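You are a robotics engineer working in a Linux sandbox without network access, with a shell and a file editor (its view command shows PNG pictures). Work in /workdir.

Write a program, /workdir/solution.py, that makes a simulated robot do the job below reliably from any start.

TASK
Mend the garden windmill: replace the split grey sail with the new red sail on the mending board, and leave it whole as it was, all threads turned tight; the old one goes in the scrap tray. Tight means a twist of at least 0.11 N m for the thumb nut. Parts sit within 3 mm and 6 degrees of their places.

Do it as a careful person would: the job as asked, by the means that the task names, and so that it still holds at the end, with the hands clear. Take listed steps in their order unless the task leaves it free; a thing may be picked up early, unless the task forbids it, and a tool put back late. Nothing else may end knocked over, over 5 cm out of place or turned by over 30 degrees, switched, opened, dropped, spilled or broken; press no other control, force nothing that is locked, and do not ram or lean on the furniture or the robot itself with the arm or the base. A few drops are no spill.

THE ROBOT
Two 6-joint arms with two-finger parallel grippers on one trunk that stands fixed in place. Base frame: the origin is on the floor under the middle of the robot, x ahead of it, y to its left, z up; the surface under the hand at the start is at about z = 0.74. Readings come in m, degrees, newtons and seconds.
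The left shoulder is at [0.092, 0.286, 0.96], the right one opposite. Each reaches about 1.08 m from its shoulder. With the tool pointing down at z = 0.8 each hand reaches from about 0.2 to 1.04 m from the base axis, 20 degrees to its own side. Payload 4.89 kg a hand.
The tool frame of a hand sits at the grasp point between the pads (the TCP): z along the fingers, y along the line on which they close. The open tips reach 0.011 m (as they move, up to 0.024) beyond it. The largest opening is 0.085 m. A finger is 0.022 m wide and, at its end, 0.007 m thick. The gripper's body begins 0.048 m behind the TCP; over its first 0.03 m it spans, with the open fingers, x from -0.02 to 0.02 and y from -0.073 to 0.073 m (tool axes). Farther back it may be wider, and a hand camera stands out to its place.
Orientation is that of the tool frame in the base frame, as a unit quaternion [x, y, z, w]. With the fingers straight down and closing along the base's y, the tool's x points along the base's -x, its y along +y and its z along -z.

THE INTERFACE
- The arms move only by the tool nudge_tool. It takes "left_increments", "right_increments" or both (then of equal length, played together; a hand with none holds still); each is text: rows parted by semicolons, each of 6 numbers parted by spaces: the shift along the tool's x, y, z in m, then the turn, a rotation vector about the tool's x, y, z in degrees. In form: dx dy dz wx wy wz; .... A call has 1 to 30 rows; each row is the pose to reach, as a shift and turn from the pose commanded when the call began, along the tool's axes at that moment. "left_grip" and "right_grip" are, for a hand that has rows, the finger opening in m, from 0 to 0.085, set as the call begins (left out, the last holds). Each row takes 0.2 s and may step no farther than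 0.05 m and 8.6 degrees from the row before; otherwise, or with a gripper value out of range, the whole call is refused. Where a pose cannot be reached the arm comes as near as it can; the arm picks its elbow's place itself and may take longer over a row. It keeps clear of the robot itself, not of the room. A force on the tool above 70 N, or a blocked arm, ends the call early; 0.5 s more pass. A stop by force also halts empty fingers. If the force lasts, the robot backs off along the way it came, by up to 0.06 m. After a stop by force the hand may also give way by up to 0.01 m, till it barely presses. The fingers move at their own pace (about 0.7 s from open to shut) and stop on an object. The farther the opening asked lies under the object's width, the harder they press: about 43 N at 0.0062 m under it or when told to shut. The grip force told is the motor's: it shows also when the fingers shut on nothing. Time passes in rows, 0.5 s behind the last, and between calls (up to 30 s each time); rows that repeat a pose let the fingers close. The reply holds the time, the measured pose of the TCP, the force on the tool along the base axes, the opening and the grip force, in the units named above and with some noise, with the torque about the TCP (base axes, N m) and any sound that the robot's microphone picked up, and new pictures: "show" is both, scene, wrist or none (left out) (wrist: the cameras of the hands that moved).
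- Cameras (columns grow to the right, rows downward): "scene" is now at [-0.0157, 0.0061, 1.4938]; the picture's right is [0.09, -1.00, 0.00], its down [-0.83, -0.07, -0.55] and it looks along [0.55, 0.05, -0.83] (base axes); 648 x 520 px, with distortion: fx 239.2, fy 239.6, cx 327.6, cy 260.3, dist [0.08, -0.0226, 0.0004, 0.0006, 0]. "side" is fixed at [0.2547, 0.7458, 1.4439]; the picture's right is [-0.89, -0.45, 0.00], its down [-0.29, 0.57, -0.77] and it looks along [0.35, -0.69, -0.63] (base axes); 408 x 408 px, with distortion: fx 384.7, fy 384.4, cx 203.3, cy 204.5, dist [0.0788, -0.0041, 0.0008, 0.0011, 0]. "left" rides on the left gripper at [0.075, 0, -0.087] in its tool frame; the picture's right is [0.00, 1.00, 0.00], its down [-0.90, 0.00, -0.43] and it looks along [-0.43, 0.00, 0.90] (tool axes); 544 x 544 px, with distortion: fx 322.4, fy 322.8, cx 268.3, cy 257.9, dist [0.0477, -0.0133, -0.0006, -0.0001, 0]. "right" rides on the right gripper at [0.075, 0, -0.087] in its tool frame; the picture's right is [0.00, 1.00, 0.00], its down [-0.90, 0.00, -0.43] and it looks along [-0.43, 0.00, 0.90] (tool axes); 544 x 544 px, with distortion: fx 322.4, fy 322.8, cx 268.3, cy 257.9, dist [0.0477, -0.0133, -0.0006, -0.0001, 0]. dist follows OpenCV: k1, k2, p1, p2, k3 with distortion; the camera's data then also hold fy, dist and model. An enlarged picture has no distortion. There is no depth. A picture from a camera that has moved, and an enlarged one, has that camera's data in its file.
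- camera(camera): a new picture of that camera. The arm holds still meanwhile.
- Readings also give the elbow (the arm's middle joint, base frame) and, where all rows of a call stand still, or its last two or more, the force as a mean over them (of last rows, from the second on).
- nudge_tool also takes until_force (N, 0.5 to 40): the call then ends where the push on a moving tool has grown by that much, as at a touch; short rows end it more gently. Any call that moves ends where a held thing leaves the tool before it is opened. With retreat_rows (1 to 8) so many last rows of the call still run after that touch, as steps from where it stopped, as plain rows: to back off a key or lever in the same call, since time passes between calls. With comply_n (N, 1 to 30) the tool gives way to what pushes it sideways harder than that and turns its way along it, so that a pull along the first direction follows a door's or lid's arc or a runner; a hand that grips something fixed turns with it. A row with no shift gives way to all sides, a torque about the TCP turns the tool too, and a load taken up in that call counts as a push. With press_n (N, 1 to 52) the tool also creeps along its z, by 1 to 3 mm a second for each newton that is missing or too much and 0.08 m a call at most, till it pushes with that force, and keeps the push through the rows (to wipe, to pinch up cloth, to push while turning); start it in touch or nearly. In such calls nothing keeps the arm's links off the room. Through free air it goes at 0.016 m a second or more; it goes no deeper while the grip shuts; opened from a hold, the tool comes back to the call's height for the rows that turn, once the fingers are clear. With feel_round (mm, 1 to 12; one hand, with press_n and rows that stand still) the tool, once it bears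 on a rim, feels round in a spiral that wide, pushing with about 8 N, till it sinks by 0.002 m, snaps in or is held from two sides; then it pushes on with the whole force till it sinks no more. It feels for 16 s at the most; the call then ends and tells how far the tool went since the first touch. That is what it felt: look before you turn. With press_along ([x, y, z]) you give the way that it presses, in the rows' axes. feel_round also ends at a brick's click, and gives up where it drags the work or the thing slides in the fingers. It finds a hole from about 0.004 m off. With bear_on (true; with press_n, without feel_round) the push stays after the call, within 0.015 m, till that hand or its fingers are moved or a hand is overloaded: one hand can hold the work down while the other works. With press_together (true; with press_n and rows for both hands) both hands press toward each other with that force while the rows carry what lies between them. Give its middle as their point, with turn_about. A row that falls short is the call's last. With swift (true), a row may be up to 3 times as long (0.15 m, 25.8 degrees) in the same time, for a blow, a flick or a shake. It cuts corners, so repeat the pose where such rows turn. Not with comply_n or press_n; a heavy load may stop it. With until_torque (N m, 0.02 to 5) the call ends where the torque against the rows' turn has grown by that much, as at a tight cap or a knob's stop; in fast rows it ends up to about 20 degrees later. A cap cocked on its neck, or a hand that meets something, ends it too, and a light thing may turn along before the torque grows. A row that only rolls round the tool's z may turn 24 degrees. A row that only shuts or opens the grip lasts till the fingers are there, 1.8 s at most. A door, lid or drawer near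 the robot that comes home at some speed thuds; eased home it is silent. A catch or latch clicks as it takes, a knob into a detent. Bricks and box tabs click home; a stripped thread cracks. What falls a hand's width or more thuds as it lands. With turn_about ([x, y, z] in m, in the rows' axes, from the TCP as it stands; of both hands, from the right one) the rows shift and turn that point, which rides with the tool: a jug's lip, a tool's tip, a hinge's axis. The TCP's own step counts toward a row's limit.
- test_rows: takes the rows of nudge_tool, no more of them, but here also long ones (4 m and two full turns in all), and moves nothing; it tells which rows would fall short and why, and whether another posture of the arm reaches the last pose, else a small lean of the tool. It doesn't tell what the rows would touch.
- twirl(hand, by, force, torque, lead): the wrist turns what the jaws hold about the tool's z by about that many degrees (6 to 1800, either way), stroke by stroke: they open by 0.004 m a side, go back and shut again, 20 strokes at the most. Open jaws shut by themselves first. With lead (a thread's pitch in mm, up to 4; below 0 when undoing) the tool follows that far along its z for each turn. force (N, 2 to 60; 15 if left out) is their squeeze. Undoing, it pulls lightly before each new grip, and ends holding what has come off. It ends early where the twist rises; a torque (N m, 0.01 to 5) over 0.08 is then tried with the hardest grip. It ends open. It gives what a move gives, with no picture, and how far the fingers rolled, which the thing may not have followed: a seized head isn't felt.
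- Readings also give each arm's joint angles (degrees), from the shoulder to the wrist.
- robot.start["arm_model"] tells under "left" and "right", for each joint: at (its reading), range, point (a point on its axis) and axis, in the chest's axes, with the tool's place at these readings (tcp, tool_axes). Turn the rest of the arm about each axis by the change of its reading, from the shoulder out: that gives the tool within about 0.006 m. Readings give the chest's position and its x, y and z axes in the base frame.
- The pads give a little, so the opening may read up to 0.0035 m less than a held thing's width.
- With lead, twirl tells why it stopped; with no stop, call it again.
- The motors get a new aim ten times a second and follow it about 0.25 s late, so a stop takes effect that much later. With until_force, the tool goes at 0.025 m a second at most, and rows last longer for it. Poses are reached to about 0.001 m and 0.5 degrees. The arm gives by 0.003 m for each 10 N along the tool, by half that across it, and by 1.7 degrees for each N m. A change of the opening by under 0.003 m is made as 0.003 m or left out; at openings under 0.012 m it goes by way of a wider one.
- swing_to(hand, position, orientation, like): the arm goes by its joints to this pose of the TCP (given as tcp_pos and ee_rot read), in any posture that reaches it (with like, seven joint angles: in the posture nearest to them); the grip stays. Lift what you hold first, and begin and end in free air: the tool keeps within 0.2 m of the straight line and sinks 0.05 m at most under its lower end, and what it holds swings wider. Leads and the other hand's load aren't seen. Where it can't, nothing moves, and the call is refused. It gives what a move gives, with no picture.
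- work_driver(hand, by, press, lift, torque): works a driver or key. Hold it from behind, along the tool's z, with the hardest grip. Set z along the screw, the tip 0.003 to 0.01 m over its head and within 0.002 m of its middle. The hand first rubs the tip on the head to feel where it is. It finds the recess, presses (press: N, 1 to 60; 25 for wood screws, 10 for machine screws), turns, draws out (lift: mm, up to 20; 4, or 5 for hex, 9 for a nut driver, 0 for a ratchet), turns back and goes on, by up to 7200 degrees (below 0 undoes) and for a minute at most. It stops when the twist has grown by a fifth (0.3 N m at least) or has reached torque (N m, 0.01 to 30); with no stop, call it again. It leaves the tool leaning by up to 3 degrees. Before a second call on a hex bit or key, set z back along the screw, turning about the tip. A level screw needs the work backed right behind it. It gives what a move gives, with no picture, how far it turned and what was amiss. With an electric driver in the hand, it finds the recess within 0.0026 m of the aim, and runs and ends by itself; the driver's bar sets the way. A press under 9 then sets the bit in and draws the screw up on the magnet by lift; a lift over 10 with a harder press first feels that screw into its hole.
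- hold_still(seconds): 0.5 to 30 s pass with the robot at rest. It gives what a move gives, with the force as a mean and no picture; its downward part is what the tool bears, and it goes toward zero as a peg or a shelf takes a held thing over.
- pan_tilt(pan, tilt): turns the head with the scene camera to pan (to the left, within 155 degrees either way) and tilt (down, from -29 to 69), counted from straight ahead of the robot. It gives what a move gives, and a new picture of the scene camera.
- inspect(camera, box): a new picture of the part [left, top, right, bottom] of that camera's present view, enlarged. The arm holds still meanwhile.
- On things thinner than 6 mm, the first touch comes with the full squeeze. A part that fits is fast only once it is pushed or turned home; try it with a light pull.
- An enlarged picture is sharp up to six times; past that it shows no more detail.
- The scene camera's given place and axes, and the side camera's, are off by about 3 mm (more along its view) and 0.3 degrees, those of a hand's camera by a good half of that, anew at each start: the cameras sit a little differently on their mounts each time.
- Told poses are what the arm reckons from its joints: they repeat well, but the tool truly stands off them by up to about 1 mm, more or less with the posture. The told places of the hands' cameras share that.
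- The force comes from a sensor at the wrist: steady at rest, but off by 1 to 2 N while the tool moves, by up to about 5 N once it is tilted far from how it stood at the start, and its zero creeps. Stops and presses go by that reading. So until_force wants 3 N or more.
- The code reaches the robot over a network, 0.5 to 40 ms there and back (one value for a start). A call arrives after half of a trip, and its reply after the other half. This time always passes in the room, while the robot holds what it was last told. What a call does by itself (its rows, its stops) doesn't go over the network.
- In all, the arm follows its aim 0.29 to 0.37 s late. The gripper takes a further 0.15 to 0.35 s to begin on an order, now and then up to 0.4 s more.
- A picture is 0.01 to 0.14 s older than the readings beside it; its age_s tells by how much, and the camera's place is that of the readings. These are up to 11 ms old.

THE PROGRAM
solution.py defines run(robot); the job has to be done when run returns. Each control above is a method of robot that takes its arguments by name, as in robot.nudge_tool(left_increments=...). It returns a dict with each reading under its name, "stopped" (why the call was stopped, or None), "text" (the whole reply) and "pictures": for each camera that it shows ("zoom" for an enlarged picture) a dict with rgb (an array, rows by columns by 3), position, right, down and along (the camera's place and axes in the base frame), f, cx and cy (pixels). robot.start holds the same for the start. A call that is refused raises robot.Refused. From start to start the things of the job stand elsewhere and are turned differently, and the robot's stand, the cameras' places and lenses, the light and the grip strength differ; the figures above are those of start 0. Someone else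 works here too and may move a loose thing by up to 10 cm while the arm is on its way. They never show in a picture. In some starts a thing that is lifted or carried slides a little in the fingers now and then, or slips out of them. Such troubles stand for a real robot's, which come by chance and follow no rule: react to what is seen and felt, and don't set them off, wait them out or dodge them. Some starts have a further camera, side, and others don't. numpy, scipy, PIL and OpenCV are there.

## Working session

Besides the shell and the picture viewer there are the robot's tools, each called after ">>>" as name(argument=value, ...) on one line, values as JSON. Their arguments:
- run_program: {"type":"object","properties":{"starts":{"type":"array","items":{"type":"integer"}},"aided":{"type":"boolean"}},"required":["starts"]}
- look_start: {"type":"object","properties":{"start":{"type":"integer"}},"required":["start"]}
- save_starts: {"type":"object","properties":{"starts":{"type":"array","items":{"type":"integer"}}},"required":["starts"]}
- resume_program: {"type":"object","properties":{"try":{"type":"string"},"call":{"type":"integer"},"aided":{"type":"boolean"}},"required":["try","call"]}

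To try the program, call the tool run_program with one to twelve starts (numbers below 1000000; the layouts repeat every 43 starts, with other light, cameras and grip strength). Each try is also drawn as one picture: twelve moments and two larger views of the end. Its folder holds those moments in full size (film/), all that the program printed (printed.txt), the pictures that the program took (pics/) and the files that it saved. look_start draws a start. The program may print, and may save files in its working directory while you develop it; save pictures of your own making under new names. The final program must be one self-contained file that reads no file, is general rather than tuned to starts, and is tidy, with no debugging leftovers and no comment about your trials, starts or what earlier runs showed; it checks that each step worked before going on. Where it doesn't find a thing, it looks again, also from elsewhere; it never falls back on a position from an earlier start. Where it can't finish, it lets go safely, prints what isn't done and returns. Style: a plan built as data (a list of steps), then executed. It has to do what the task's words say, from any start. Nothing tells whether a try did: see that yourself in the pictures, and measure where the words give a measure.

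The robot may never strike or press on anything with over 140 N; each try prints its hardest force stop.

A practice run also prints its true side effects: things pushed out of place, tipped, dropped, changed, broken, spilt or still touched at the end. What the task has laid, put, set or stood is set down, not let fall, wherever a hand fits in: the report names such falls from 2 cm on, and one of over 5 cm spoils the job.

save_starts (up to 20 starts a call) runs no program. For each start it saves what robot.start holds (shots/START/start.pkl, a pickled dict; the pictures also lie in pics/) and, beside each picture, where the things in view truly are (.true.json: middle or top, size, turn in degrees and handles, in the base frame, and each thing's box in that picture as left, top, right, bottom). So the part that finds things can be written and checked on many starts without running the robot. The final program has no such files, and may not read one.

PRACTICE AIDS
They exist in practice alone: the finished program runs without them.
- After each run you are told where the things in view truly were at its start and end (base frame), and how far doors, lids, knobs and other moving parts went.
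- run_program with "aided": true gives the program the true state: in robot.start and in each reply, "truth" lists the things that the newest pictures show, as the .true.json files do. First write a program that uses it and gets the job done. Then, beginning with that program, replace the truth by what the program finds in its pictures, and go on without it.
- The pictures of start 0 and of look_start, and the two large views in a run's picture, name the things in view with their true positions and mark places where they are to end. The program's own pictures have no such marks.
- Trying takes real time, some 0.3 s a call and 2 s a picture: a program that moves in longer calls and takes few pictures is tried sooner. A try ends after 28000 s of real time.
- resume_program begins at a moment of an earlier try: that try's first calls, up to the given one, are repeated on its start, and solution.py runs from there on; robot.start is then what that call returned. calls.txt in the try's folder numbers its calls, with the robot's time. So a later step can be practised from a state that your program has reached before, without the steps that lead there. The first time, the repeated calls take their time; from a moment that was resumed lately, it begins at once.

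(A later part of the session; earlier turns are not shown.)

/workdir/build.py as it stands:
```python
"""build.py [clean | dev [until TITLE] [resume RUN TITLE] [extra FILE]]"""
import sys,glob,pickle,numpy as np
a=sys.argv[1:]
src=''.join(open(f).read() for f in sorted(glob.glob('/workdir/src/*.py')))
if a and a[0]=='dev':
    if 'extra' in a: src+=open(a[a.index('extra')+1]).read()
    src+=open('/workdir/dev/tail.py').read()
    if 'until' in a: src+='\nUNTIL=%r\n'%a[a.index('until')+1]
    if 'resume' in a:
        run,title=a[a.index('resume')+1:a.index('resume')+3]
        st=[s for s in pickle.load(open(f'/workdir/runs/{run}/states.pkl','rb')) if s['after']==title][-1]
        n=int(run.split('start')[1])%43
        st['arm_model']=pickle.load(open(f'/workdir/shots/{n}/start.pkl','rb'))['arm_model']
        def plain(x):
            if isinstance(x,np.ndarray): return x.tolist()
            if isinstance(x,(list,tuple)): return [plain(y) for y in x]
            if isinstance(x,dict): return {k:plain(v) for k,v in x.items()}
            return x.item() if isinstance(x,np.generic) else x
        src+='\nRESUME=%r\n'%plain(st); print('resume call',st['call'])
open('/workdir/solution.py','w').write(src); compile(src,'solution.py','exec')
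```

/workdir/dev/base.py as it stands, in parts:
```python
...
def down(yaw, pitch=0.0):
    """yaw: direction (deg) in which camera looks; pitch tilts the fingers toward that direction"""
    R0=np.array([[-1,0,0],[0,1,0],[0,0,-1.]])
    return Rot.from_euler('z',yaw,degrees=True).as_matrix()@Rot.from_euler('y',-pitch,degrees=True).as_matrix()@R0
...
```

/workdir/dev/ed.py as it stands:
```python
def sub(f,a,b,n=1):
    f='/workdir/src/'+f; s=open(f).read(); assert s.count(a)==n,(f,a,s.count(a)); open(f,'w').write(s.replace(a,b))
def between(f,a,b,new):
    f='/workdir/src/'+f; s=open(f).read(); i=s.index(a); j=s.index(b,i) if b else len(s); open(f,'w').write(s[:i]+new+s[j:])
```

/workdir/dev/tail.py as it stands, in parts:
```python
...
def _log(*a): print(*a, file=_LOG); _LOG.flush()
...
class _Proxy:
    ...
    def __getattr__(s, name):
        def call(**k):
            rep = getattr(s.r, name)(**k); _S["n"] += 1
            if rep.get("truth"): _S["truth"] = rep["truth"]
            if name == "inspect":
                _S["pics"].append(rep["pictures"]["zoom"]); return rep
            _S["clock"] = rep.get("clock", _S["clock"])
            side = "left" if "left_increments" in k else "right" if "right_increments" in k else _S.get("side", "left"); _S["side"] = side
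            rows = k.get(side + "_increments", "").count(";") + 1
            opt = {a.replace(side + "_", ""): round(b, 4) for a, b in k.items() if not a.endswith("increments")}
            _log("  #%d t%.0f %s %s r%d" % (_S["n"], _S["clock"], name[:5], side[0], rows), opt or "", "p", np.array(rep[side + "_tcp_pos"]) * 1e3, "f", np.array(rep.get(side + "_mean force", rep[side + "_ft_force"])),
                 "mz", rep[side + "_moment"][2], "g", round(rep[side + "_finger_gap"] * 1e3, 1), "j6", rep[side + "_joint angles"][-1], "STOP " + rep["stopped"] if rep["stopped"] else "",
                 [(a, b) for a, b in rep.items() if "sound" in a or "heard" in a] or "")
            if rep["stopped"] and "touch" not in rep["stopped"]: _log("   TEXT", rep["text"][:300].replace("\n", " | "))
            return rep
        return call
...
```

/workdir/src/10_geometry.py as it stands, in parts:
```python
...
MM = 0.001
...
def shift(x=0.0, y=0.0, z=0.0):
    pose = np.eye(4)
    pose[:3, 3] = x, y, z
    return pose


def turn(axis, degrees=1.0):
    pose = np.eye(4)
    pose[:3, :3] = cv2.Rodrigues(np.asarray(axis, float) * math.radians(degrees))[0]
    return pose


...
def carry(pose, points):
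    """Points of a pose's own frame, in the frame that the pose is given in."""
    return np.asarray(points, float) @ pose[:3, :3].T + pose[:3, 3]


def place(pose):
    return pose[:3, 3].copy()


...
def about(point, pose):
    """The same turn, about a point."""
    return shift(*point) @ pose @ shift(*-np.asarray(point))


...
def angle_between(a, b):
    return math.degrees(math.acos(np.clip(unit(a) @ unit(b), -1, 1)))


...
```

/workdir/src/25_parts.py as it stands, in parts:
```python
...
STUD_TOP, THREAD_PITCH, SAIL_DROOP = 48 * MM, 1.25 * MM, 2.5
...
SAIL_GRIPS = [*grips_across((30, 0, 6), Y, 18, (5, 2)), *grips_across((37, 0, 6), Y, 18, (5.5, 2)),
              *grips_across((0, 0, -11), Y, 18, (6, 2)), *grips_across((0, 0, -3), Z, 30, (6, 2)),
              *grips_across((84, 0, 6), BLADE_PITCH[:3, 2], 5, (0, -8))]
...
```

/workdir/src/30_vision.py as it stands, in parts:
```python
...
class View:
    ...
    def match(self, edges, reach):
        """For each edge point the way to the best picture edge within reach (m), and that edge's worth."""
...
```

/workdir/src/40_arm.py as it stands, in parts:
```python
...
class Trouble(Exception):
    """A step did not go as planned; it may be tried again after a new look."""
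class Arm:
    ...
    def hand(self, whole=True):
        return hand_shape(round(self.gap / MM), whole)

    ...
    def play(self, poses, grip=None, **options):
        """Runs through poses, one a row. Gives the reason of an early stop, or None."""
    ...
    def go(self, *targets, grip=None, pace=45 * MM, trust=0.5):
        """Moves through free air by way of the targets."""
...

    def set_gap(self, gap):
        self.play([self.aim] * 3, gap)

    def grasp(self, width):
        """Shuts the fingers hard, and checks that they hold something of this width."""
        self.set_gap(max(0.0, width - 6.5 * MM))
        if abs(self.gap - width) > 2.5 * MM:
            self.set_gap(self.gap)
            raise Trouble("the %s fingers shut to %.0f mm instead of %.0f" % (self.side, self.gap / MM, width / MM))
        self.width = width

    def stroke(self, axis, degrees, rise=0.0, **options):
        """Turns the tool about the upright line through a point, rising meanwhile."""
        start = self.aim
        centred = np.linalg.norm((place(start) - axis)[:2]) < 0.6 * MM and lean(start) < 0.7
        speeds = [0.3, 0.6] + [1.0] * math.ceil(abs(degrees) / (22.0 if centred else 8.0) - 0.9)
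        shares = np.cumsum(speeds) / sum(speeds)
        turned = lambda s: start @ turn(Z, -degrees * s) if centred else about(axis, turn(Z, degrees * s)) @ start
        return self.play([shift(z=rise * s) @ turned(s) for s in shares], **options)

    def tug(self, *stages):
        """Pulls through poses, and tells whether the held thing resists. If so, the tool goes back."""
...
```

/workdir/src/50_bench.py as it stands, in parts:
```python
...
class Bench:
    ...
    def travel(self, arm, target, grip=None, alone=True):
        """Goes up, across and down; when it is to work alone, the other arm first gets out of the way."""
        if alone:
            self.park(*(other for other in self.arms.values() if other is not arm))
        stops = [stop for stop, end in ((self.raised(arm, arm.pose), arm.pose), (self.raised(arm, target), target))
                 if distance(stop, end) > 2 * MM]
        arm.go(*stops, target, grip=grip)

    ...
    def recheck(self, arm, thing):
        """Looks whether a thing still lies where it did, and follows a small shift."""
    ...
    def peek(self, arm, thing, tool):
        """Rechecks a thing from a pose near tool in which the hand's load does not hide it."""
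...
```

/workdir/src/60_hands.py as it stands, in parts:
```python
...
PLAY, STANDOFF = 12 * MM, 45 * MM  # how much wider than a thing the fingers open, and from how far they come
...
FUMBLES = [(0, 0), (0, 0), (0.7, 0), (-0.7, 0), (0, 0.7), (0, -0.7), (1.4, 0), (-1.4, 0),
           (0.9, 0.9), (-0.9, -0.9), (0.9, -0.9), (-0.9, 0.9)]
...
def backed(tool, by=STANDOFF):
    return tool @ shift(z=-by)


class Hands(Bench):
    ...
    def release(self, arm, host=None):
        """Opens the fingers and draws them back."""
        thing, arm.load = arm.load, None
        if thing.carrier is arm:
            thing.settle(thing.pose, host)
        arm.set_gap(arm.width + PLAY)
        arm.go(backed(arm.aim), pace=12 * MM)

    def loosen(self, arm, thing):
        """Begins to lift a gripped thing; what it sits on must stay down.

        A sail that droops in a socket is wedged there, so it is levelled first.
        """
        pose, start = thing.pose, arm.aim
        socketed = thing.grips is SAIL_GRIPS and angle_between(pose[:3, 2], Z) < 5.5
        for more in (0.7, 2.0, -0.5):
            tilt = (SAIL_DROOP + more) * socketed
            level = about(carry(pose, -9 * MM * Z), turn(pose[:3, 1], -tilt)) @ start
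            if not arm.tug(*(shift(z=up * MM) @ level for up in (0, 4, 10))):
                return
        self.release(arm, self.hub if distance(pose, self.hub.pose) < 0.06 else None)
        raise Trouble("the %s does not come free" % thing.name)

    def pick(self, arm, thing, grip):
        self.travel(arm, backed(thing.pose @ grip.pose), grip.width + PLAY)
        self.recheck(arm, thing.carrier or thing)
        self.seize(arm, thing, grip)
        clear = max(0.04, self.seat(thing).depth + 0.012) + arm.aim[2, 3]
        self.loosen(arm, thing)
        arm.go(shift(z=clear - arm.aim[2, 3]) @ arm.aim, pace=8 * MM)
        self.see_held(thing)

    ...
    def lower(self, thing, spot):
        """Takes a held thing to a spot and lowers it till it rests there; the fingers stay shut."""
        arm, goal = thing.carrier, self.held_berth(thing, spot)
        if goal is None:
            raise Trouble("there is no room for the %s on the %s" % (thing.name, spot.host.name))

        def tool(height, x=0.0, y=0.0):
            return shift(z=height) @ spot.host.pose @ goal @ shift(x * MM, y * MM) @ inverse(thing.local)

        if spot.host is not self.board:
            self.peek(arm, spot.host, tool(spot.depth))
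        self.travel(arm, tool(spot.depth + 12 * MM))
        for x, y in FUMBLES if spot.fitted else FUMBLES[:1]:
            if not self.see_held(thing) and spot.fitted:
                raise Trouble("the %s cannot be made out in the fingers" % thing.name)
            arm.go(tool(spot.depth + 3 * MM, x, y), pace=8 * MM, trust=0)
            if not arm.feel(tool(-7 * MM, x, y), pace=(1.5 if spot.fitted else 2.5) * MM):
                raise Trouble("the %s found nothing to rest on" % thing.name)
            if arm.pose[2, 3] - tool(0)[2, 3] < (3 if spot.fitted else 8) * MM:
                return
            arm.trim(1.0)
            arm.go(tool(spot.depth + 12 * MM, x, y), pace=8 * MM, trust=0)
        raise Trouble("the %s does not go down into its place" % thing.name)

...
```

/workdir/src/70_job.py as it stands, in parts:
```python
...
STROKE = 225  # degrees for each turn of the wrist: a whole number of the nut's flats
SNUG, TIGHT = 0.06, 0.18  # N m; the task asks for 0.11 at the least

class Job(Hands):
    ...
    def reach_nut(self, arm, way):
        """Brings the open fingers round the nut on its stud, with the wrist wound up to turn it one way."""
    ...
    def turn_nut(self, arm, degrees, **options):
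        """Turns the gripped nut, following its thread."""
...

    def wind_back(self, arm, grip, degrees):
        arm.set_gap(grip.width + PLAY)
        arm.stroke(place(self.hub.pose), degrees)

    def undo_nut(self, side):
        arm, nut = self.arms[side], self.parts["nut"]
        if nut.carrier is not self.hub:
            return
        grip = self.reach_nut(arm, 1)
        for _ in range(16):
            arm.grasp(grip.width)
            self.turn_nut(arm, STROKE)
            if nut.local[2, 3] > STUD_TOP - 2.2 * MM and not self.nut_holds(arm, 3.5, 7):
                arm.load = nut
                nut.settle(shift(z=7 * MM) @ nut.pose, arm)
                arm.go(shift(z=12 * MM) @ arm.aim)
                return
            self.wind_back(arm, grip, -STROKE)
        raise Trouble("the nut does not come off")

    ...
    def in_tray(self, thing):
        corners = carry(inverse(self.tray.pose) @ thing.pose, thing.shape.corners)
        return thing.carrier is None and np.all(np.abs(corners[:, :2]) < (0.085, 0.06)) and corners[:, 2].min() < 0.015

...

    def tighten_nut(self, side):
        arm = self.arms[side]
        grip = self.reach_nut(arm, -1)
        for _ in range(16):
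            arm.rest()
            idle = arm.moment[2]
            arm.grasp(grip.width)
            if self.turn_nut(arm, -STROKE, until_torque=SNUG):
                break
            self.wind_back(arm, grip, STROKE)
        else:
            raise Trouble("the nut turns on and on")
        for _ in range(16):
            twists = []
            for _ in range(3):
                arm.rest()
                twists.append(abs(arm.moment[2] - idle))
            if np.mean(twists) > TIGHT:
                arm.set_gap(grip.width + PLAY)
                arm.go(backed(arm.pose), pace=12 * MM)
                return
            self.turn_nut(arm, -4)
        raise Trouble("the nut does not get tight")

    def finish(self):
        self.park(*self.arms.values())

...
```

View /workdir/runs/014_start0/film.png

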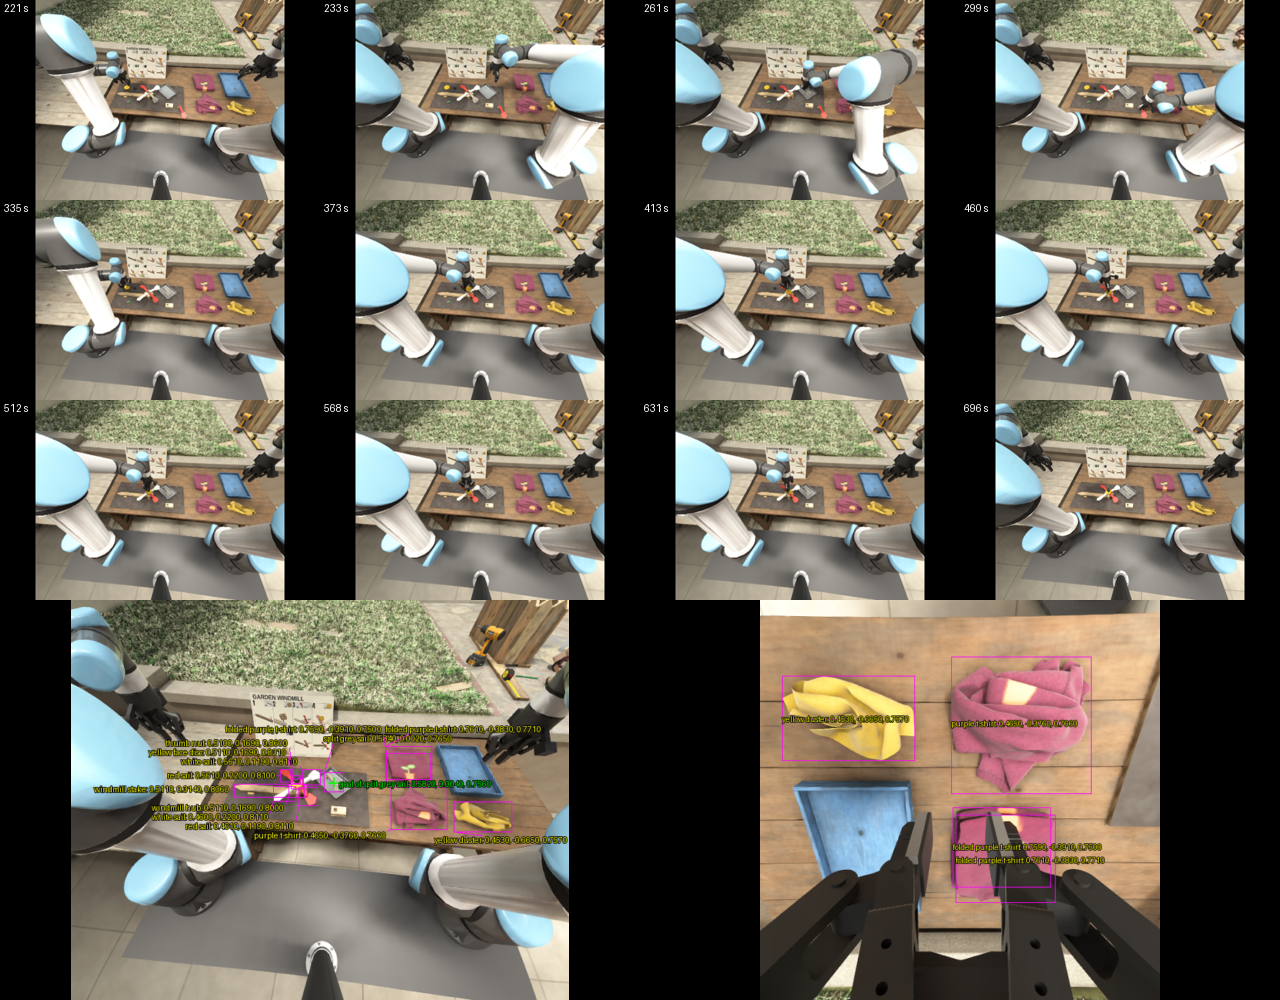

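```bash
cd /workdir && python3 - <<'EOF'
exec(open('/workdir/dev/ed.py').read())
between('40_arm.py','    def set_gap(','    def grasp(','''    def feel_round(self):
        """Presses a held ring down and circles with it, till it slips over what it has caught on."""
        self.play([self.aim] * 2, press_n=5, feel_round=3, press_along=(self.aim[:3, :3].T @ -Z).tolist())
        self.aim = self.pose.copy()

    def set_gap(self, gap):
        self.play([self.aim] * 3, gap)

''')
sub('40_arm.py','''    def stroke(self, axis, degrees, rise=0.0, **options):''','''    def stroke(self, axis, degrees, rise=0.0, pace=22.0, **options):''')
sub('40_arm.py','(22.0 if centred else 8.0)','(pace if centred else 8.0)')
between('60_hands.py','    def loosen(','    def pick(','''    def loosen(self, arm, thing, host):
        """Begins to lift a gripped thing off its host, which must stay down.

        A sail that droops in a socket is wedged there, so it is levelled first.
        """
        pose, start = thing.pose, arm.aim
        socketed = thing.grips is SAIL_GRIPS and angle_between(pose[:3, 2], Z) < 5.5
        for more in (0.7, 2.0, -0.5):
            tilt = (SAIL_DROOP + more) * socketed
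            level = about(carry(pose, -9 * MM * Z), turn(pose[:3, 1], -tilt)) @ start
            if host is None:
                arm.play([level] * 2)
                return
            if not arm.tug(*(shift(z=up * MM) @ level for up in (0, 4, 10))):
                return
        self.release(arm, host)
        raise Trouble("the %s does not come free" % thing.name)

''')
sub('60_hands.py','''        self.travel(arm, backed(thing.pose @ grip.pose), grip.width + PLAY)
        self.recheck(arm, thing.carrier or thing)
''','''        host = thing.carrier
        self.travel(arm, backed(thing.pose @ grip.pose), grip.width + PLAY)
        self.recheck(arm, host or thing)
''')
sub('60_hands.py','self.loosen(arm, thing)','self.loosen(arm, thing, host)')
sub('60_hands.py','''            if arm.pose[2, 3] - tool(0)[2, 3] < (3 if spot.fitted else 8) * MM:
                return
''','''            if spot.fitted and thing.period < 360 and not down():
                arm.feel_round()
            if down():
                return
''')
sub('60_hands.py','''        if spot.host is not self.board:
            self.peek(''','''        def down():
            return arm.pose[2, 3] - tool(0)[2, 3] < (3 if spot.fitted else 8) * MM

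        if spot.host is not self.board:
            self.peek(''')
between('70_job.py','    def tighten_nut(','    def finish(','''    def tighten_nut(self, side):
        """Runs the nut down, then turns it on by small steps; the twist counts against that of the open hand."""
        arm = self.arms[side]
        grip = self.reach_nut(arm, -1)
        wound, idle, twist = arm.joints[5], arm.moment[2], 0.0
        for _ in range(20):
            arm.grasp(grip.width)
            if twist > SNUG or self.turn_nut(arm, -STROKE, pace=12.0, until_torque=SNUG):
                for step in range(16):
                    self.turn_nut(arm, -3)
                    twist = arm.moment[2] - idle
                    if twist > TIGHT or (step > 1 and twist < SNUG / 2):
                        break
            strained = arm.moment[2]
            arm.set_gap(grip.width + PLAY)
            idle = arm.moment[2]
            if twist > TIGHT and strained - idle > TIGHT - 0.02:
                arm.go(backed(arm.aim), pace=12 * MM)
                return
            arm.stroke(place(self.hub.pose), 45 * ((abs(arm.joints[5] - wound) + 5) // 45))
        raise Trouble("the nut does not get tight")

''')
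sub('70_job.py','SNUG, TIGHT = 0.06, 0.18','SNUG, TIGHT = 0.06, 0.165')
sub('70_job.py','''    def wind_back(self, arm, grip, degrees):
        arm.set_gap(grip.width + PLAY)
        arm.stroke(place(self.hub.pose), degrees)

''','')
sub('70_job.py','''            self.wind_back(arm, grip, -STROKE)
''','''            arm.set_gap(grip.width + PLAY)
            arm.stroke(place(self.hub.pose), -STROKE)
''')
sub('70_job.py',' and corners[:, 2].min() < 0.015','')
s=open('/workdir/dev/tail.py').read()
s=s.replace('round(b, 4) for a, b','np.round(b, 4).tolist() for a, b')
s=s.replace('''if rep["stopped"] and "touch" not in rep["stopped"]: _log("   TEXT", rep["text"][:300].replace("\\n", " | "))''','''if "feel_round" in k: _log("   TEXT", " | ".join(l for l in rep["text"].split("\\n") if not l.startswith(("left_", "right_", "clock", "chest", "head"))))''')
s=s.replace('"STOP " + rep["stopped"] if','"STOP " + rep["stopped"].replace("the force on the tool changed by as much as was asked; the commanded pose now lies on the row\'s line, as far along as the tool got", "touch")[15:110] if')
open('/workdir/dev/tail.py','w').write(s)
EOF
cat > dev/x_off.py <<'EOF'

TRIES = 2
FUMBLES[0] = (1.8, 0.5)
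EOF
python3 build.py dev extra dev/x_off.py resume 014_start0 "fit the new sail"; sed -n '169,171p' runs/014_start0/calls.txt
```

```text
resume call 170
169 321.5 s inspect
170 321.7 s inspect
171 327.1 s nudge_tool
```

>>> resume_program(try="runs/014_start0", call=170, aided=true)

```text
start 0: the program ran to its end; ended at 569 s after 112 calls; force stops 0; side effects: none; picture: runs/015_start0/film.png
truly, at the start (base frame, m): windmill hub middle [0.51, 0.17, 0.8], turned -45.0 degrees; white sail middle [0.56, 0.119, 0.81], turned -45.0 degrees; red sail middle [0.56, 0.22, 0.81], turned 45.0 degrees; white sail middle [0.46, 0.22, 0.81], turned 135.0 degrees; red sail middle [0.37, -0.146, 0.756], turned -151.0 degrees; yellow face disc middle [0.51, 0.17, 0.831], turned -90.0 degrees; green spacer bead middle [0.51, 0.17, 0.844], turned -90.0 degrees; thumb nut middle [0.51, 0.17, 0.86], turned -90.0 degrees; split grey sail middle [0.46, 0.119, 0.81], turned -135.0 degrees; scrap tray inside top [0.582, 0.004, 0.756], turned -134.0 degrees; scrap tray middle [0.582, 0.004, 0.766], turned -134.0 degrees; windmill stake middle [0.51, 0.315, 0.806], turned -90.0 degrees; windmill leaflet middle [0.873, 0.243, 0.873], turned -88.0 degrees; mending board middle [0.52, 0.17, 0.758], turned -90.0 degrees; purple t-shirt middle [0.465, -0.376, 0.766], its own corners (two of the hem, then the upper outer ends) [[0.377, -0.329, 0.742], [0.493, -0.447, 0.742], [0.512, -0.425, 0.756], [0.443, -0.302, 0.741]], the middle of its top edge [0.572, -0.441, 0.748], 20% lying open
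truly, at the end (base frame, m): windmill hub middle [0.509, 0.17, 0.8], turned -44.0 degrees; white sail middle [0.56, 0.12, 0.811], turned -44.0 degrees; red sail middle [0.559, 0.221, 0.81], turned 46.0 degrees; white sail middle [0.458, 0.22, 0.81], turned 136.0 degrees; red sail middle [0.459, 0.119, 0.81], turned -134.0 degrees; yellow face disc middle [0.509, 0.169, 0.831], turned -128.0 degrees; green spacer bead middle [0.509, 0.169, 0.844], turned -130.0 degrees; thumb nut middle [0.509, 0.169, 0.86], turned 141.0 degrees; split grey sail middle [0.584, 0.002, 0.765], turned -135.0 degrees; scrap tray inside top [0.582, 0.004, 0.756], turned -134.0 degrees; purple t-shirt middle [0.465, -0.376, 0.766], its own corners (two of the hem, then the upper outer ends) [[0.377, -0.329, 0.742], [0.493, -0.447, 0.742], [0.512, -0.425, 0.756], [0.443, -0.302, 0.741]], the middle of its top edge [0.572, -0.441, 0.748], 20% lying open; yellow duster middle [0.453, -0.665, 0.757], its own corners [[0.47, -0.667, 0.741], [0.431, -0.768, 0.747], [0.474, -0.717, 0.782], [0.493, -0.559, 0.741]], 29% lying open; windmill stake middle [0.51, 0.314, 0.806], turned -90.0 degrees; folded purple t-shirt middle [0.761, -0.383, 0.771], turned -89.0 degrees; folded purple t-shirt middle [0.759, -0.391, 0.75], turned -91.0 degrees
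The windmill is mended.
```

```bash
cd /workdir && grep -E "STEP|TEXT|STOP|feel_round|TROUBLE" runs/015_start0/log.txt | cut -c1-330; tail -14 runs/015_start0/log.txt | cut -c1-130
```

```text
STEP put the yellow disc back call 173 clock 0.0 real 120
  #188 t346 nudge l r30 {'until_force': 4.0} p [509.2 168.7 882.2] f [ 0.4 -0.8  0.9] mz -0.01 g 53.6 j6 61.2 STOP 4 (left hand): touch 
  #189 t354 nudge l r2 {'press_n': 5, 'feel_round': 3, 'press_along': [0.004, -0.008, 1.0]} p [509.6 170.3 845.9] f [ 0.57 -0.38  2.52] mz 0.0 g 53.6 j6 61.0 STOP 2 (left hand): it sank and bears again, or is held from two sides; the commanded pose is now th 
   TEXT left joints allow a turn about the tool's z of: [230.0, -110.0] | the left tool went since the first touch: [0.0007, 0.0014, -0.0361] | stopped in row 2 (left hand): it sank and bears again, or is held from two sides; the commanded pose is now the measured one
STEP put the green bead back call 193 clock 357.6 real 170
  #207 t378 nudge l r23 {'until_force': 4.0} p [508.  168.9 886.4] f [ 0.7 -0.3  0.9] mz 0.01 g 21.5 j6 58.1 STOP 5 (left hand): touch 
  #208 t384 nudge l r2 {'press_n': 5, 'feel_round': 3, 'press_along': [0.0066, -0.0004, 1.0]} p [508.9 168.7 862.2] f [ 0.74 -0.48  2.82] mz 0.0 g 21.5 j6 58.1 STOP 2 (left hand): it sank and bears again, or is held from two sides; the commanded pose is now th 
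   TEXT left joints allow a turn about the tool's z of: [230.0, -110.0] | the left tool went since the first touch: [0.0005, -0.0009, -0.0131] | stopped in row 2 (left hand): it sank and bears again, or is held from two sides; the commanded pose is now the measured one
STEP start the thumb nut on its thread call 212 clock 387.9 real 219
  #226 t411 nudge l r8 {'until_force': 4.0} p [508.9 171.7 881.2] f [ 1.2 -0.6  1.4] mz 0.01 g 29.2 j6 126.6 STOP 6 (left hand): touch 
STEP turn the thumb nut tight call 234 clock 428.4 real 291
  #274 t557 nudge l r20 {'until_torque': 0.06} p [509.6 169.2 877.3] f [ 0.6 -0.9  0.4] mz -0.1 g 29.6 j6 102.2 STOP 7 (left hand): the torque grew by the amount asked; the commanded pose is now the measured one 
STEP clear the hands call 281 clock 565.8 real 498
  #271 t550 nudge l r3 {'grip': 0.0416} p [509.6 169.  877.5] f [ 0.69 -0.33  0.64] mz 0.01 g 41.4 j6 -62.9  
  #272 t553 nudge l r12  p [509.5 169.2 877.4] f [ 0.8 -1.2  0.3] mz -0.01 g 41.4 j6 162.4  
  #273 t555 nudge l r3 {'grip': 0.0231} p [509.6 169.2 877.5] f [ 0.69 -1.22  0.42] mz -0.01 g 29.6 j6 162.3  
  #274 t557 nudge l r20 {'until_torque': 0.06} p [509.6 169.2 877.3] f [ 0.6 -0.9  0.4] mz -0.1 g 29.6 j6 102.2 STOP 7 (left hand)
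  #275 t558 nudge l r2  p [509.6 169.2 877.3] f [ 0.8 -0.7  0.1] mz 0.09 g 29.6 j6 99.8  
  #276 t559 nudge l r2  p [509.6 169.2 877.3] f [ 0.8 -0.8  0.8] mz 0.1 g 29.6 j6 96.8  
  #277 t560 nudge l r2  p [509.6 169.2 877.3] f [ 0.4 -1.   0.9] mz 0.14 g 29.6 j6 93.8  
  #278 t561 nudge l r2  p [509.6 169.2 877.2] f [ 0.3 -1.   0.5] mz 0.15 g 29.6 j6 90.7  
  #279 t562 nudge l r2  p [509.6 169.2 877.2] f [ 1.1 -1.1 -0.2] mz 0.18 g 29.6 j6 88.0  
  #280 t564 nudge l r3 {'grip': 0.0416} p [509.6 169.2 877.2] f [ 1.04 -0.91 -0.46] mz -0.01 g 41.4 j6 87.5  
  #281 t566 nudge l r7  p [509.7 169.3 922.7] f [ 0.5 -0.4 -0.1] mz -0.03 g 41.4 j6 87.5  
STEP clear the hands call 281 clock 565.8 real 498
  #282 t569 nudge l r13  p [ 468.   549.7 1079.4] f [ 0.4 -1.   0.1] mz -0.01 g 41.4 j6 -35.9  
END clock 569.0 real 500
```

```bash
cd /workdir && cat > dev/summ.py <<'EOF'
"""summ.py RUNPREFIX : anomalies per run"""
import sys,glob,re,numpy as np
for d in sorted(glob.glob(f'/workdir/runs/{sys.argv[1]}*/log.txt')):
    L=open(d).read().split('\n'); out=[]; step=''; ag=1; low=[]; tw=''
    for i,l in enumerate(L):
        if l.startswith('STEP'): step=l[5:].split(' call')[0]
        m=re.match(r'\s+agree ([\d.]+) \[(.*)\] <- (\S+)',l)
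        if m:
            ag=max(ag,float(m[1])) if L[i-1].lstrip().startswith('agree') and m[2] in L[i-1] else float(m[1])
            if not (L[i+1].lstrip().startswith('agree') and m[2] in L[i+1]) and ag<0.65 and m[3]!='recognise': low.append('%s@%s=%.2f'%(m[3][:8],m[2],ag))
        n=re.match(r'\s+#(\d+)',l)
        if n: no=n[1]
        if l.startswith('TROUBLE'): out.append('#%s [%s] %s'%(no,step[:22],l[16:120]))
        m=re.match(r'\s+SET (.*) <- (\S+) .* err \[([^\]]*)\] d (\[[^\]]*\])?',l)
        if m and m[2] in('see_held','recheck','confirm','calibrate','mount','reach_nut'):
            e=np.array(m[3].split(),float); dd=np.array(m[4][1:-1].split(),float) if m[4] else np.zeros(3)
            if np.linalg.norm(e[:2])>2.2 or abs(e[2])>4: out.append('#%s err %s %s %s'%(no,m[1],m[2],e))
            elif np.linalg.norm(dd)>3 and m[2] not in('calibrate','confirm'): out.append('#%s moved %s %s %s'%(no,m[1],m[2],dd))
        if 'feel_round' in l: out.append('#%s spiral'%no)
        if step.startswith('fit the new') and 'touch' in l: out.append('#%s sail touch'%no)
        if step.startswith('turn the thumb') and "'grip'" in l and 'mz' in L[i-1]: tw=re.search(r'mz (\S+)',L[i-1])[1]
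    print(d.split('/')[-2],[l for l in L if l.startswith('END')],'twist',tw,'LOW',' '.join(low[:8])); print('   '+'; '.join(out[:int(sys.argv[2]) if len(sys.argv)>2 else 14]))
EOF
printf '\nTRIES = 3\n' > dev/x_tries.py; python3 build.py dev extra dev/x_tries.py
```

```text
(no output)
```

>>> run_program(starts=[1,4,13,16,23,39], aided=true)

```text
start 1: the program ran to its end; ended at 598 s after 278 calls; force stops 0; side effects: none; picture: runs/016_start1/film.png
truly, at the start (base frame, m): windmill hub middle [0.66, 0.02, 0.8], turned -45.0 degrees; white sail middle [0.71, -0.031, 0.81], turned -45.0 degrees; red sail middle [0.71, 0.07, 0.81], turned 45.0 degrees; white sail middle [0.61, 0.07, 0.81], turned 135.0 degrees; red sail middle [0.537, -0.253, 0.772], turned 56.0 degrees; yellow face disc middle [0.66, 0.02, 0.831], turned -90.0 degrees; green spacer bead middle [0.66, 0.02, 0.844], turned -90.0 degrees; thumb nut middle [0.66, 0.02, 0.86], turned -90.0 degrees; split grey sail middle [0.61, -0.031, 0.81], turned -135.0 degrees; scrap tray inside top [0.683, -0.165, 0.756], turned 93.0 degrees; windmill stake middle [0.66, 0.165, 0.806], turned -90.0 degrees; scrap tray middle [0.683, -0.165, 0.766], turned 93.0 degrees; purple t-shirt middle [0.615, -0.526, 0.766], its own corners (two of the hem, then the upper outer ends) [[0.527, -0.479, 0.742], [0.643, -0.597, 0.742], [0.662, -0.575, 0.756], [0.593, -0.452, 0.741]], the middle of its top edge [0.722, -0.591, 0.748], 20% lying open; mending board middle [0.67, 0.02, 0.758], turned -90.0 degrees; folded purple t-shirt middle [0.911, -0.533, 0.771], turned -89.0 degrees; folded purple t-shirt middle [0.909, -0.541, 0.75], turned -91.0 degrees
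truly, at the end (base frame, m): windmill hub middle [0.661, 0.021, 0.8], turned -45.0 degrees; white sail middle [0.712, -0.029, 0.811], turned -45.0 degrees; red sail middle [0.711, 0.072, 0.81], turned 45.0 degrees; white sail middle [0.611, 0.072, 0.81], turned 135.0 degrees; red sail middle [0.611, -0.029, 0.81], turned -135.0 degrees; yellow face disc middle [0.661, 0.021, 0.831], turned -139.0 degrees; green spacer bead middle [0.661, 0.021, 0.844], turned -122.0 degrees; thumb nut middle [0.661, 0.021, 0.86], turned -173.0 degrees; split grey sail middle [0.686, -0.164, 0.765], turned -88.0 degrees; scrap tray inside top [0.683, -0.165, 0.756], turned 93.0 degrees; purple t-shirt middle [0.615, -0.526, 0.766], its own corners (two of the hem, then the upper outer ends) [[0.527, -0.479, 0.742], [0.643, -0.597, 0.742], [0.662, -0.575, 0.756], [0.593, -0.452, 0.741]], the middle of its top edge [0.722, -0.591, 0.748], 20% lying open
put the green bead back: the green bead is no longer where it was
The windmill is mended.

start 4: the program ran to its end; ended at 345 s after 167 calls; force stops 0; side effects: none; picture: runs/016_start4/film.png
truly, at the start (base frame, m): windmill hub middle [0.56, 0.17, 0.8], turned -45.0 degrees; white sail middle [0.61, 0.119, 0.81], turned -45.0 degrees; red sail middle [0.61, 0.22, 0.81], turned 45.0 degrees; white sail middle [0.51, 0.22, 0.81], turned 135.0 degrees; red sail middle [0.438, -0.117, 0.76], turned 124.0 degrees; yellow face disc middle [0.56, 0.17, 0.831], turned -90.0 degrees; green spacer bead middle [0.56, 0.17, 0.844], turned -90.0 degrees; thumb nut middle [0.56, 0.17, 0.86], turned -90.0 degrees; split grey sail middle [0.51, 0.119, 0.81], turned -135.0 degrees; scrap tray inside top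 [0.625, 0.01, 0.756], turned 102.0 degrees; windmill stake middle [0.56, 0.315, 0.806], turned -90.0 degrees; scrap tray middle [0.625, 0.01, 0.766], turned 102.0 degrees; purple t-shirt middle [0.515, -0.376, 0.766], its own corners (two of the hem, then the upper outer ends) [[0.427, -0.329, 0.742], [0.543, -0.447, 0.742], [0.562, -0.425, 0.756], [0.493, -0.302, 0.741]], the middle of its top edge [0.622, -0.441, 0.748], 20% lying open; mending board middle [0.57, 0.17, 0.758], turned -90.0 degrees; folded purple t-shirt middle [0.811, -0.383, 0.771], turned -89.0 degrees; folded purple t-shirt middle [0.809, -0.391, 0.75], turned -91.0 degrees
truly, at the end (base frame, m): windmill hub middle [0.561, 0.17, 0.8], turned -45.0 degrees; white sail middle [0.611, 0.12, 0.811], turned -45.0 degrees; red sail middle [0.611, 0.221, 0.808], turned 45.0 degrees; white sail middle [0.51, 0.22, 0.811], turned 135.0 degrees; red sail middle [0.438, -0.117, 0.76], turned 124.0 degrees; yellow face disc middle [0.65, 0.42, 0.758], turned -135.0 degrees; green spacer bead middle [0.475, 0.35, 0.759], turned -138.0 degrees; thumb nut middle [0.65, 0.339, 0.76], turned 45.0 degrees; split grey sail middle [0.612, 0.005, 0.765], turned -80.0 degrees; scrap tray inside top [0.625, 0.01, 0.756], turned 102.0 degrees; scrap tray middle [0.625, 0.01, 0.766], turned 102.0 degrees; purple t-shirt middle [0.515, -0.376, 0.766], its own corners (two of the hem, then the upper outer ends) [[0.427, -0.329, 0.742], [0.543, -0.447, 0.742], [0.562, -0.425, 0.756], [0.493, -0.302, 0.741]], the middle of its top edge [0.622, -0.441, 0.748], 20% lying open; mending board middle [0.57, 0.17, 0.758], turned -90.0 degrees; windmill stake middle [0.56, 0.315, 0.806], turned -90.0 degrees
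fit the new sail: no hand can take hold of the new red sail
fit the new sail: no hand can take hold of the new red sail
fit the new sail: no hand can take hold of the new red sail
Not done: fit the new sail; put the yellow disc back; put the green bead back; start the thumb nut on its thread; turn the thumb nut tight; clear the hands

start 13: the program ran to its end; ended at 642 s after 307 calls; force stops 0; side effects: none; picture: runs/016_start13/film.png
truly, at the start (base frame, m): windmill hub middle [0.61, 0.02, 0.8], turned -45.0 degrees; white sail middle [0.66, -0.031, 0.81], turned -45.0 degrees; red sail middle [0.66, 0.07, 0.81], turned 45.0 degrees; white sail middle [0.56, 0.07, 0.81], turned 135.0 degrees; red sail middle [0.525, -0.32, 0.763], turned -110.0 degrees; yellow face disc middle [0.61, 0.02, 0.831], turned -90.0 degrees; green spacer bead middle [0.61, 0.02, 0.844], turned -90.0 degrees; thumb nut middle [0.61, 0.02, 0.86], turned -90.0 degrees; split grey sail middle [0.56, -0.031, 0.81], turned -135.0 degrees; scrap tray inside top [0.7, -0.225, 0.756], turned -90.0 degrees; scrap tray middle [0.7, -0.225, 0.766], turned -90.0 degrees; windmill stake middle [0.61, 0.165, 0.806], turned -90.0 degrees; purple t-shirt middle [0.565, -0.526, 0.766], its own corners (two of the hem, then the upper outer ends) [[0.477, -0.479, 0.742], [0.593, -0.597, 0.742], [0.612, -0.575, 0.756], [0.543, -0.452, 0.741]], the middle of its top edge [0.672, -0.591, 0.748], 20% lying open; mending board middle [0.62, 0.02, 0.758], turned -90.0 degrees; folded purple t-shirt middle [0.861, -0.533, 0.771], turned -89.0 degrees; folded purple t-shirt middle [0.859, -0.541, 0.75], turned -91.0 degrees
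truly, at the end (base frame, m): windmill hub middle [0.611, 0.023, 0.8], turned -46.0 degrees; white sail middle [0.661, -0.028, 0.811], turned -46.0 degrees; red sail middle [0.663, 0.073, 0.81], turned 44.0 degrees; white sail middle [0.562, 0.074, 0.81], turned 134.0 degrees; red sail middle [0.56, -0.026, 0.81], turned -136.0 degrees; yellow face disc middle [0.611, 0.024, 0.831], turned -138.0 degrees; green spacer bead middle [0.611, 0.023, 0.844], turned -127.0 degrees; thumb nut middle [0.611, 0.023, 0.86], turned 141.0 degrees; split grey sail middle [0.704, -0.225, 0.765], turned -91.0 degrees; scrap tray inside top [0.7, -0.225, 0.756], turned -90.0 degrees; purple t-shirt middle [0.565, -0.526, 0.766], its own corners (two of the hem, then the upper outer ends) [[0.477, -0.479, 0.742], [0.593, -0.597, 0.742], [0.612, -0.575, 0.756], [0.543, -0.452, 0.741]], the middle of its top edge [0.672, -0.591, 0.748], 20% lying open
fit the new sail: the new red sail has left the fingers
The windmill is mended.

start 16: the program ran to its end; ended at 615 s after 302 calls; force stops 0; side effects: none; picture: runs/016_start16/film.png
truly, at the start (base frame, m): windmill hub middle [0.51, 0.17, 0.8], turned -45.0 degrees; white sail middle [0.56, 0.12, 0.81], turned -45.0 degrees; red sail middle [0.56, 0.22, 0.81], turned 45.0 degrees; white sail middle [0.46, 0.22, 0.81], turned 135.0 degrees; red sail middle [0.42, -0.066, 0.776], turned -90.0 degrees; yellow face disc middle [0.51, 0.17, 0.831], turned -90.0 degrees; green spacer bead middle [0.51, 0.17, 0.844], turned -90.0 degrees; thumb nut middle [0.51, 0.17, 0.86], turned -90.0 degrees; split grey sail middle [0.46, 0.12, 0.81], turned -135.0 degrees; scrap tray inside top [0.6, -0.075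, 0.756], turned -90.0 degrees; scrap tray middle [0.6, -0.075, 0.766], turned -90.0 degrees; windmill stake middle [0.51, 0.315, 0.806], turned -90.0 degrees; mending board middle [0.52, 0.17, 0.758], turned -90.0 degrees; windmill leaflet middle [0.819, 0.206, 0.873], turned -95.0 degrees; purple t-shirt middle [0.465, -0.376, 0.766], its own corners (two of the hem, then the upper outer ends) [[0.377, -0.329, 0.742], [0.493, -0.447, 0.742], [0.512, -0.425, 0.756], [0.443, -0.302, 0.741]], the middle of its top edge [0.572, -0.44, 0.748], 20% lying open
truly, at the end (base frame, m): windmill hub middle [0.508, 0.171, 0.8], turned -46.0 degrees; white sail middle [0.557, 0.119, 0.811], turned -46.0 degrees; red sail middle [0.559, 0.22, 0.81], turned 44.0 degrees; white sail middle [0.459, 0.222, 0.81], turned 134.0 degrees; red sail middle [0.456, 0.121, 0.81], turned -136.0 degrees; yellow face disc middle [0.508, 0.17, 0.831], turned -134.0 degrees; green spacer bead middle [0.508, 0.17, 0.844], turned -120.0 degrees; thumb nut middle [0.508, 0.17, 0.86], turned 5.0 degrees; split grey sail middle [0.601, -0.074, 0.765], turned -92.0 degrees; scrap tray inside top [0.598, -0.075, 0.756], turned -90.0 degrees; purple t-shirt middle [0.465, -0.376, 0.766], its own corners (two of the hem, then the upper outer ends) [[0.377, -0.329, 0.742], [0.493, -0.447, 0.742], [0.512, -0.425, 0.756], [0.443, -0.302, 0.741]], the middle of its top edge [0.572, -0.44, 0.748], 20% lying open; yellow duster middle [0.453, -0.665, 0.757], its own corners [[0.47, -0.667, 0.741], [0.431, -0.768, 0.747], [0.474, -0.717, 0.782], [0.493, -0.559, 0.741]], 29% lying open; windmill stake middle [0.509, 0.315, 0.806], turned -91.0 degrees; folded purple t-shirt middle [0.761, -0.383, 0.771],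 turned -89.0 degrees; folded purple t-shirt middle [0.759, -0.391, 0.75], turned -91.0 degrees
put the yellow disc back: the yellow disc is no longer where it was
The windmill is mended.

start 23: the program ran to its end; ended at 587 s after 272 calls; force stops 0; side effects: none; picture: runs/016_start23/film.png
truly, at the start (base frame, m): windmill hub middle [0.71, 0.17, 0.8], turned -45.0 degrees; white sail middle [0.76, 0.119, 0.81], turned -45.0 degrees; red sail middle [0.76, 0.22, 0.81], turned 45.0 degrees; white sail middle [0.66, 0.22, 0.81], turned 135.0 degrees; red sail middle [0.626, -0.153, 0.757], turned -110.0 degrees; yellow face disc middle [0.71, 0.17, 0.831], turned -90.0 degrees; green spacer bead middle [0.71, 0.17, 0.844], turned -90.0 degrees; thumb nut middle [0.71, 0.17, 0.86], turned -90.0 degrees; split grey sail middle [0.66, 0.119, 0.81], turned -135.0 degrees; scrap tray inside top [0.75, 0.026, 0.756], turned 31.0 degrees; windmill stake middle [0.71, 0.315, 0.806], turned -90.0 degrees; mending board middle [0.72, 0.17, 0.758], turned -90.0 degrees; scrap tray middle [0.75, 0.026, 0.766], turned 31.0 degrees; purple t-shirt middle [0.665, -0.376, 0.766], its own corners (two of the hem, then the upper outer ends) [[0.577, -0.329, 0.742], [0.693, -0.447, 0.742], [0.712, -0.425, 0.756], [0.643, -0.302, 0.741]], the middle of its top edge [0.772, -0.441, 0.748], 20% lying open
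truly, at the end (base frame, m): windmill hub middle [0.71, 0.169, 0.8], turned -46.0 degrees; white sail middle [0.759, 0.118, 0.811], turned -46.0 degrees; red sail middle [0.761, 0.219, 0.81], turned 44.0 degrees; white sail middle [0.66, 0.221, 0.81], turned 134.0 degrees; red sail middle [0.658, 0.12, 0.81], turned -136.0 degrees; yellow face disc middle [0.71, 0.169, 0.831], turned -136.0 degrees; green spacer bead middle [0.71, 0.17, 0.844], turned -131.0 degrees; thumb nut middle [0.71, 0.169, 0.86], turned -127.0 degrees; split grey sail middle [0.76, 0.007, 0.765], turned -151.0 degrees; scrap tray inside top [0.75, 0.026, 0.756], turned 31.0 degrees; purple t-shirt middle [0.665, -0.376, 0.766], its own corners (two of the hem, then the upper outer ends) [[0.577, -0.329, 0.742], [0.693, -0.447, 0.742], [0.712, -0.425, 0.756], [0.643, -0.302, 0.741]], the middle of its top edge [0.772, -0.441, 0.748], 20% lying open; yellow duster middle [0.653, -0.665, 0.757], its own corners [[0.67, -0.667, 0.741], [0.631, -0.768, 0.747], [0.674, -0.717, 0.782], [0.693, -0.559, 0.741]], 29% lying open
The windmill is mended.

start 39: the program ran to its end; ended at 613 s after 288 calls; force stops 0; side effects: none; picture: runs/016_start39/film.png
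truly, at the start (base frame, m): windmill hub middle [0.61, 0.02, 0.8], turned -45.0 degrees; white sail middle [0.66, -0.031, 0.81], turned -45.0 degrees; red sail middle [0.66, 0.07, 0.81], turned 45.0 degrees; white sail middle [0.56, 0.07, 0.81], turned 135.0 degrees; red sail middle [0.488, -0.1, 0.765], turned -163.0 degrees; yellow face disc middle [0.61, 0.02, 0.831], turned -90.0 degrees; green spacer bead middle [0.61, 0.02, 0.844], turned -90.0 degrees; thumb nut middle [0.61, 0.02, 0.86], turned -90.0 degrees; split grey sail middle [0.56, -0.031, 0.81], turned -135.0 degrees; scrap tray inside top [0.7, -0.225, 0.756], turned -90.0 degrees; scrap tray middle [0.7, -0.225, 0.766], turned -90.0 degrees; windmill stake middle [0.61, 0.165, 0.806], turned -90.0 degrees; mending board middle [0.62, 0.02, 0.758], turned -90.0 degrees; purple t-shirt middle [0.565, -0.526, 0.766], its own corners (two of the hem, then the upper outer ends) [[0.477, -0.479, 0.742], [0.593, -0.597, 0.742], [0.612, -0.575, 0.756], [0.543, -0.452, 0.741]], the middle of its top edge [0.672, -0.591, 0.748], 20% lying open; folded purple t-shirt middle [0.861, -0.533, 0.771], turned -89.0 degrees; windmill leaflet middle [0.933, 0.058, 0.873], turned -100.0 degrees
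truly, at the end (base frame, m): windmill hub middle [0.61, 0.019, 0.8], turned -46.0 degrees; white sail middle [0.66, -0.032, 0.81], turned -46.0 degrees; red sail middle [0.662, 0.069, 0.81], turned 44.0 degrees; white sail middle [0.561, 0.07, 0.81], turned 134.0 degrees; red sail middle [0.559, -0.03, 0.81], turned -136.0 degrees; yellow face disc middle [0.61, 0.019, 0.831], turned -130.0 degrees; green spacer bead middle [0.61, 0.019, 0.844], turned -117.0 degrees; thumb nut middle [0.61, 0.019, 0.86], turned -172.0 degrees; split grey sail middle [0.702, -0.228, 0.765], turned -91.0 degrees; scrap tray inside top [0.7, -0.225, 0.756], turned -90.0 degrees; purple t-shirt middle [0.565, -0.526, 0.766], its own corners (two of the hem, then the upper outer ends) [[0.477, -0.479, 0.742], [0.593, -0.597, 0.742], [0.612, -0.575, 0.756], [0.543, -0.452, 0.741]], the middle of its top edge [0.672, -0.591, 0.748], 20% lying open
The windmill is mended.
```

```bash
cd /workdir; python3 dev/summ.py 016
```

```text
016_start1 ['END clock 597.5 real 836'] twist 0.21 LOW see_held@130=0.52 recheck@183=0.00
   #158 sail touch; #182 [put the green bead bac] 'the green bead is no longer where it was')
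016_start13 ['END clock 642.3 real 929'] twist 0.18 LOW reach_nu@20=0.64 see_held@137=0.49 mount@237=0.61
   #113 moved yellow disc recheck [ 3.4  -0.54  0.  ]; #159 [fit the new sail] 'the new red sail has left the fingers'); #180 moved new red sail see_held [0.5  3.38 1.17]; #195 sail touch; #214 spiral; #233 spiral
016_start16 ['END clock 615.0 real 850'] twist 0.19 LOW see_held@144=0.48 recheck@167=0.64 recheck@186=0.01
   #171 sail touch; #175 sail touch; #179 sail touch; #185 [put the yellow disc ba] 'the yellow disc is no longer where it was'); #211 spiral
016_start23 ['END clock 587.4 real 813'] twist 0.16 LOW discard@140=0.61
   #90 moved green bead see_held [-0.35  0.    3.19]; #161 sail touch
016_start39 ['END clock 613.0 real 901'] twist 0.17 LOW see_held@130=0.43 recheck@163=0.64
   #115 err scrap tray confirm [ 0.04 -2.96 -1.66]; #127 err scrap tray recheck [ 0.06 -2.57 -1.66]; #135 err scrap tray recheck [-1.06 -2.47 -1.66]; #167 sail touch; #169 err windmill recheck [-1.62 -1.73 -1.41]; #180 err windmill recheck [-1.48 -1.85 -1.41]; #198 err windmill recheck [-2.07 -2.6  -1.41]; #204 spiral; #232 err windmill recheck [-1.25 -1.96 -1.41]
016_start4 ['END clock 344.8 real 513'] twist  LOW see_held@134=0.57 discard@141=0.59
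   #119 err scrap tray confirm [ 2.58 -1.47  0.07]; #131 err scrap tray recheck [ 3.33 -1.05  0.07]; #139 err scrap tray recheck [ 2.5  -0.6   0.07]; #146 [fit the new sail] 'no hand can take hold of the new red sail'); #156 [fit the new sail] 'no hand can take hold of the new red sail'); #166 [fit the new sail] 'no hand can take hold of the new red sail')
```

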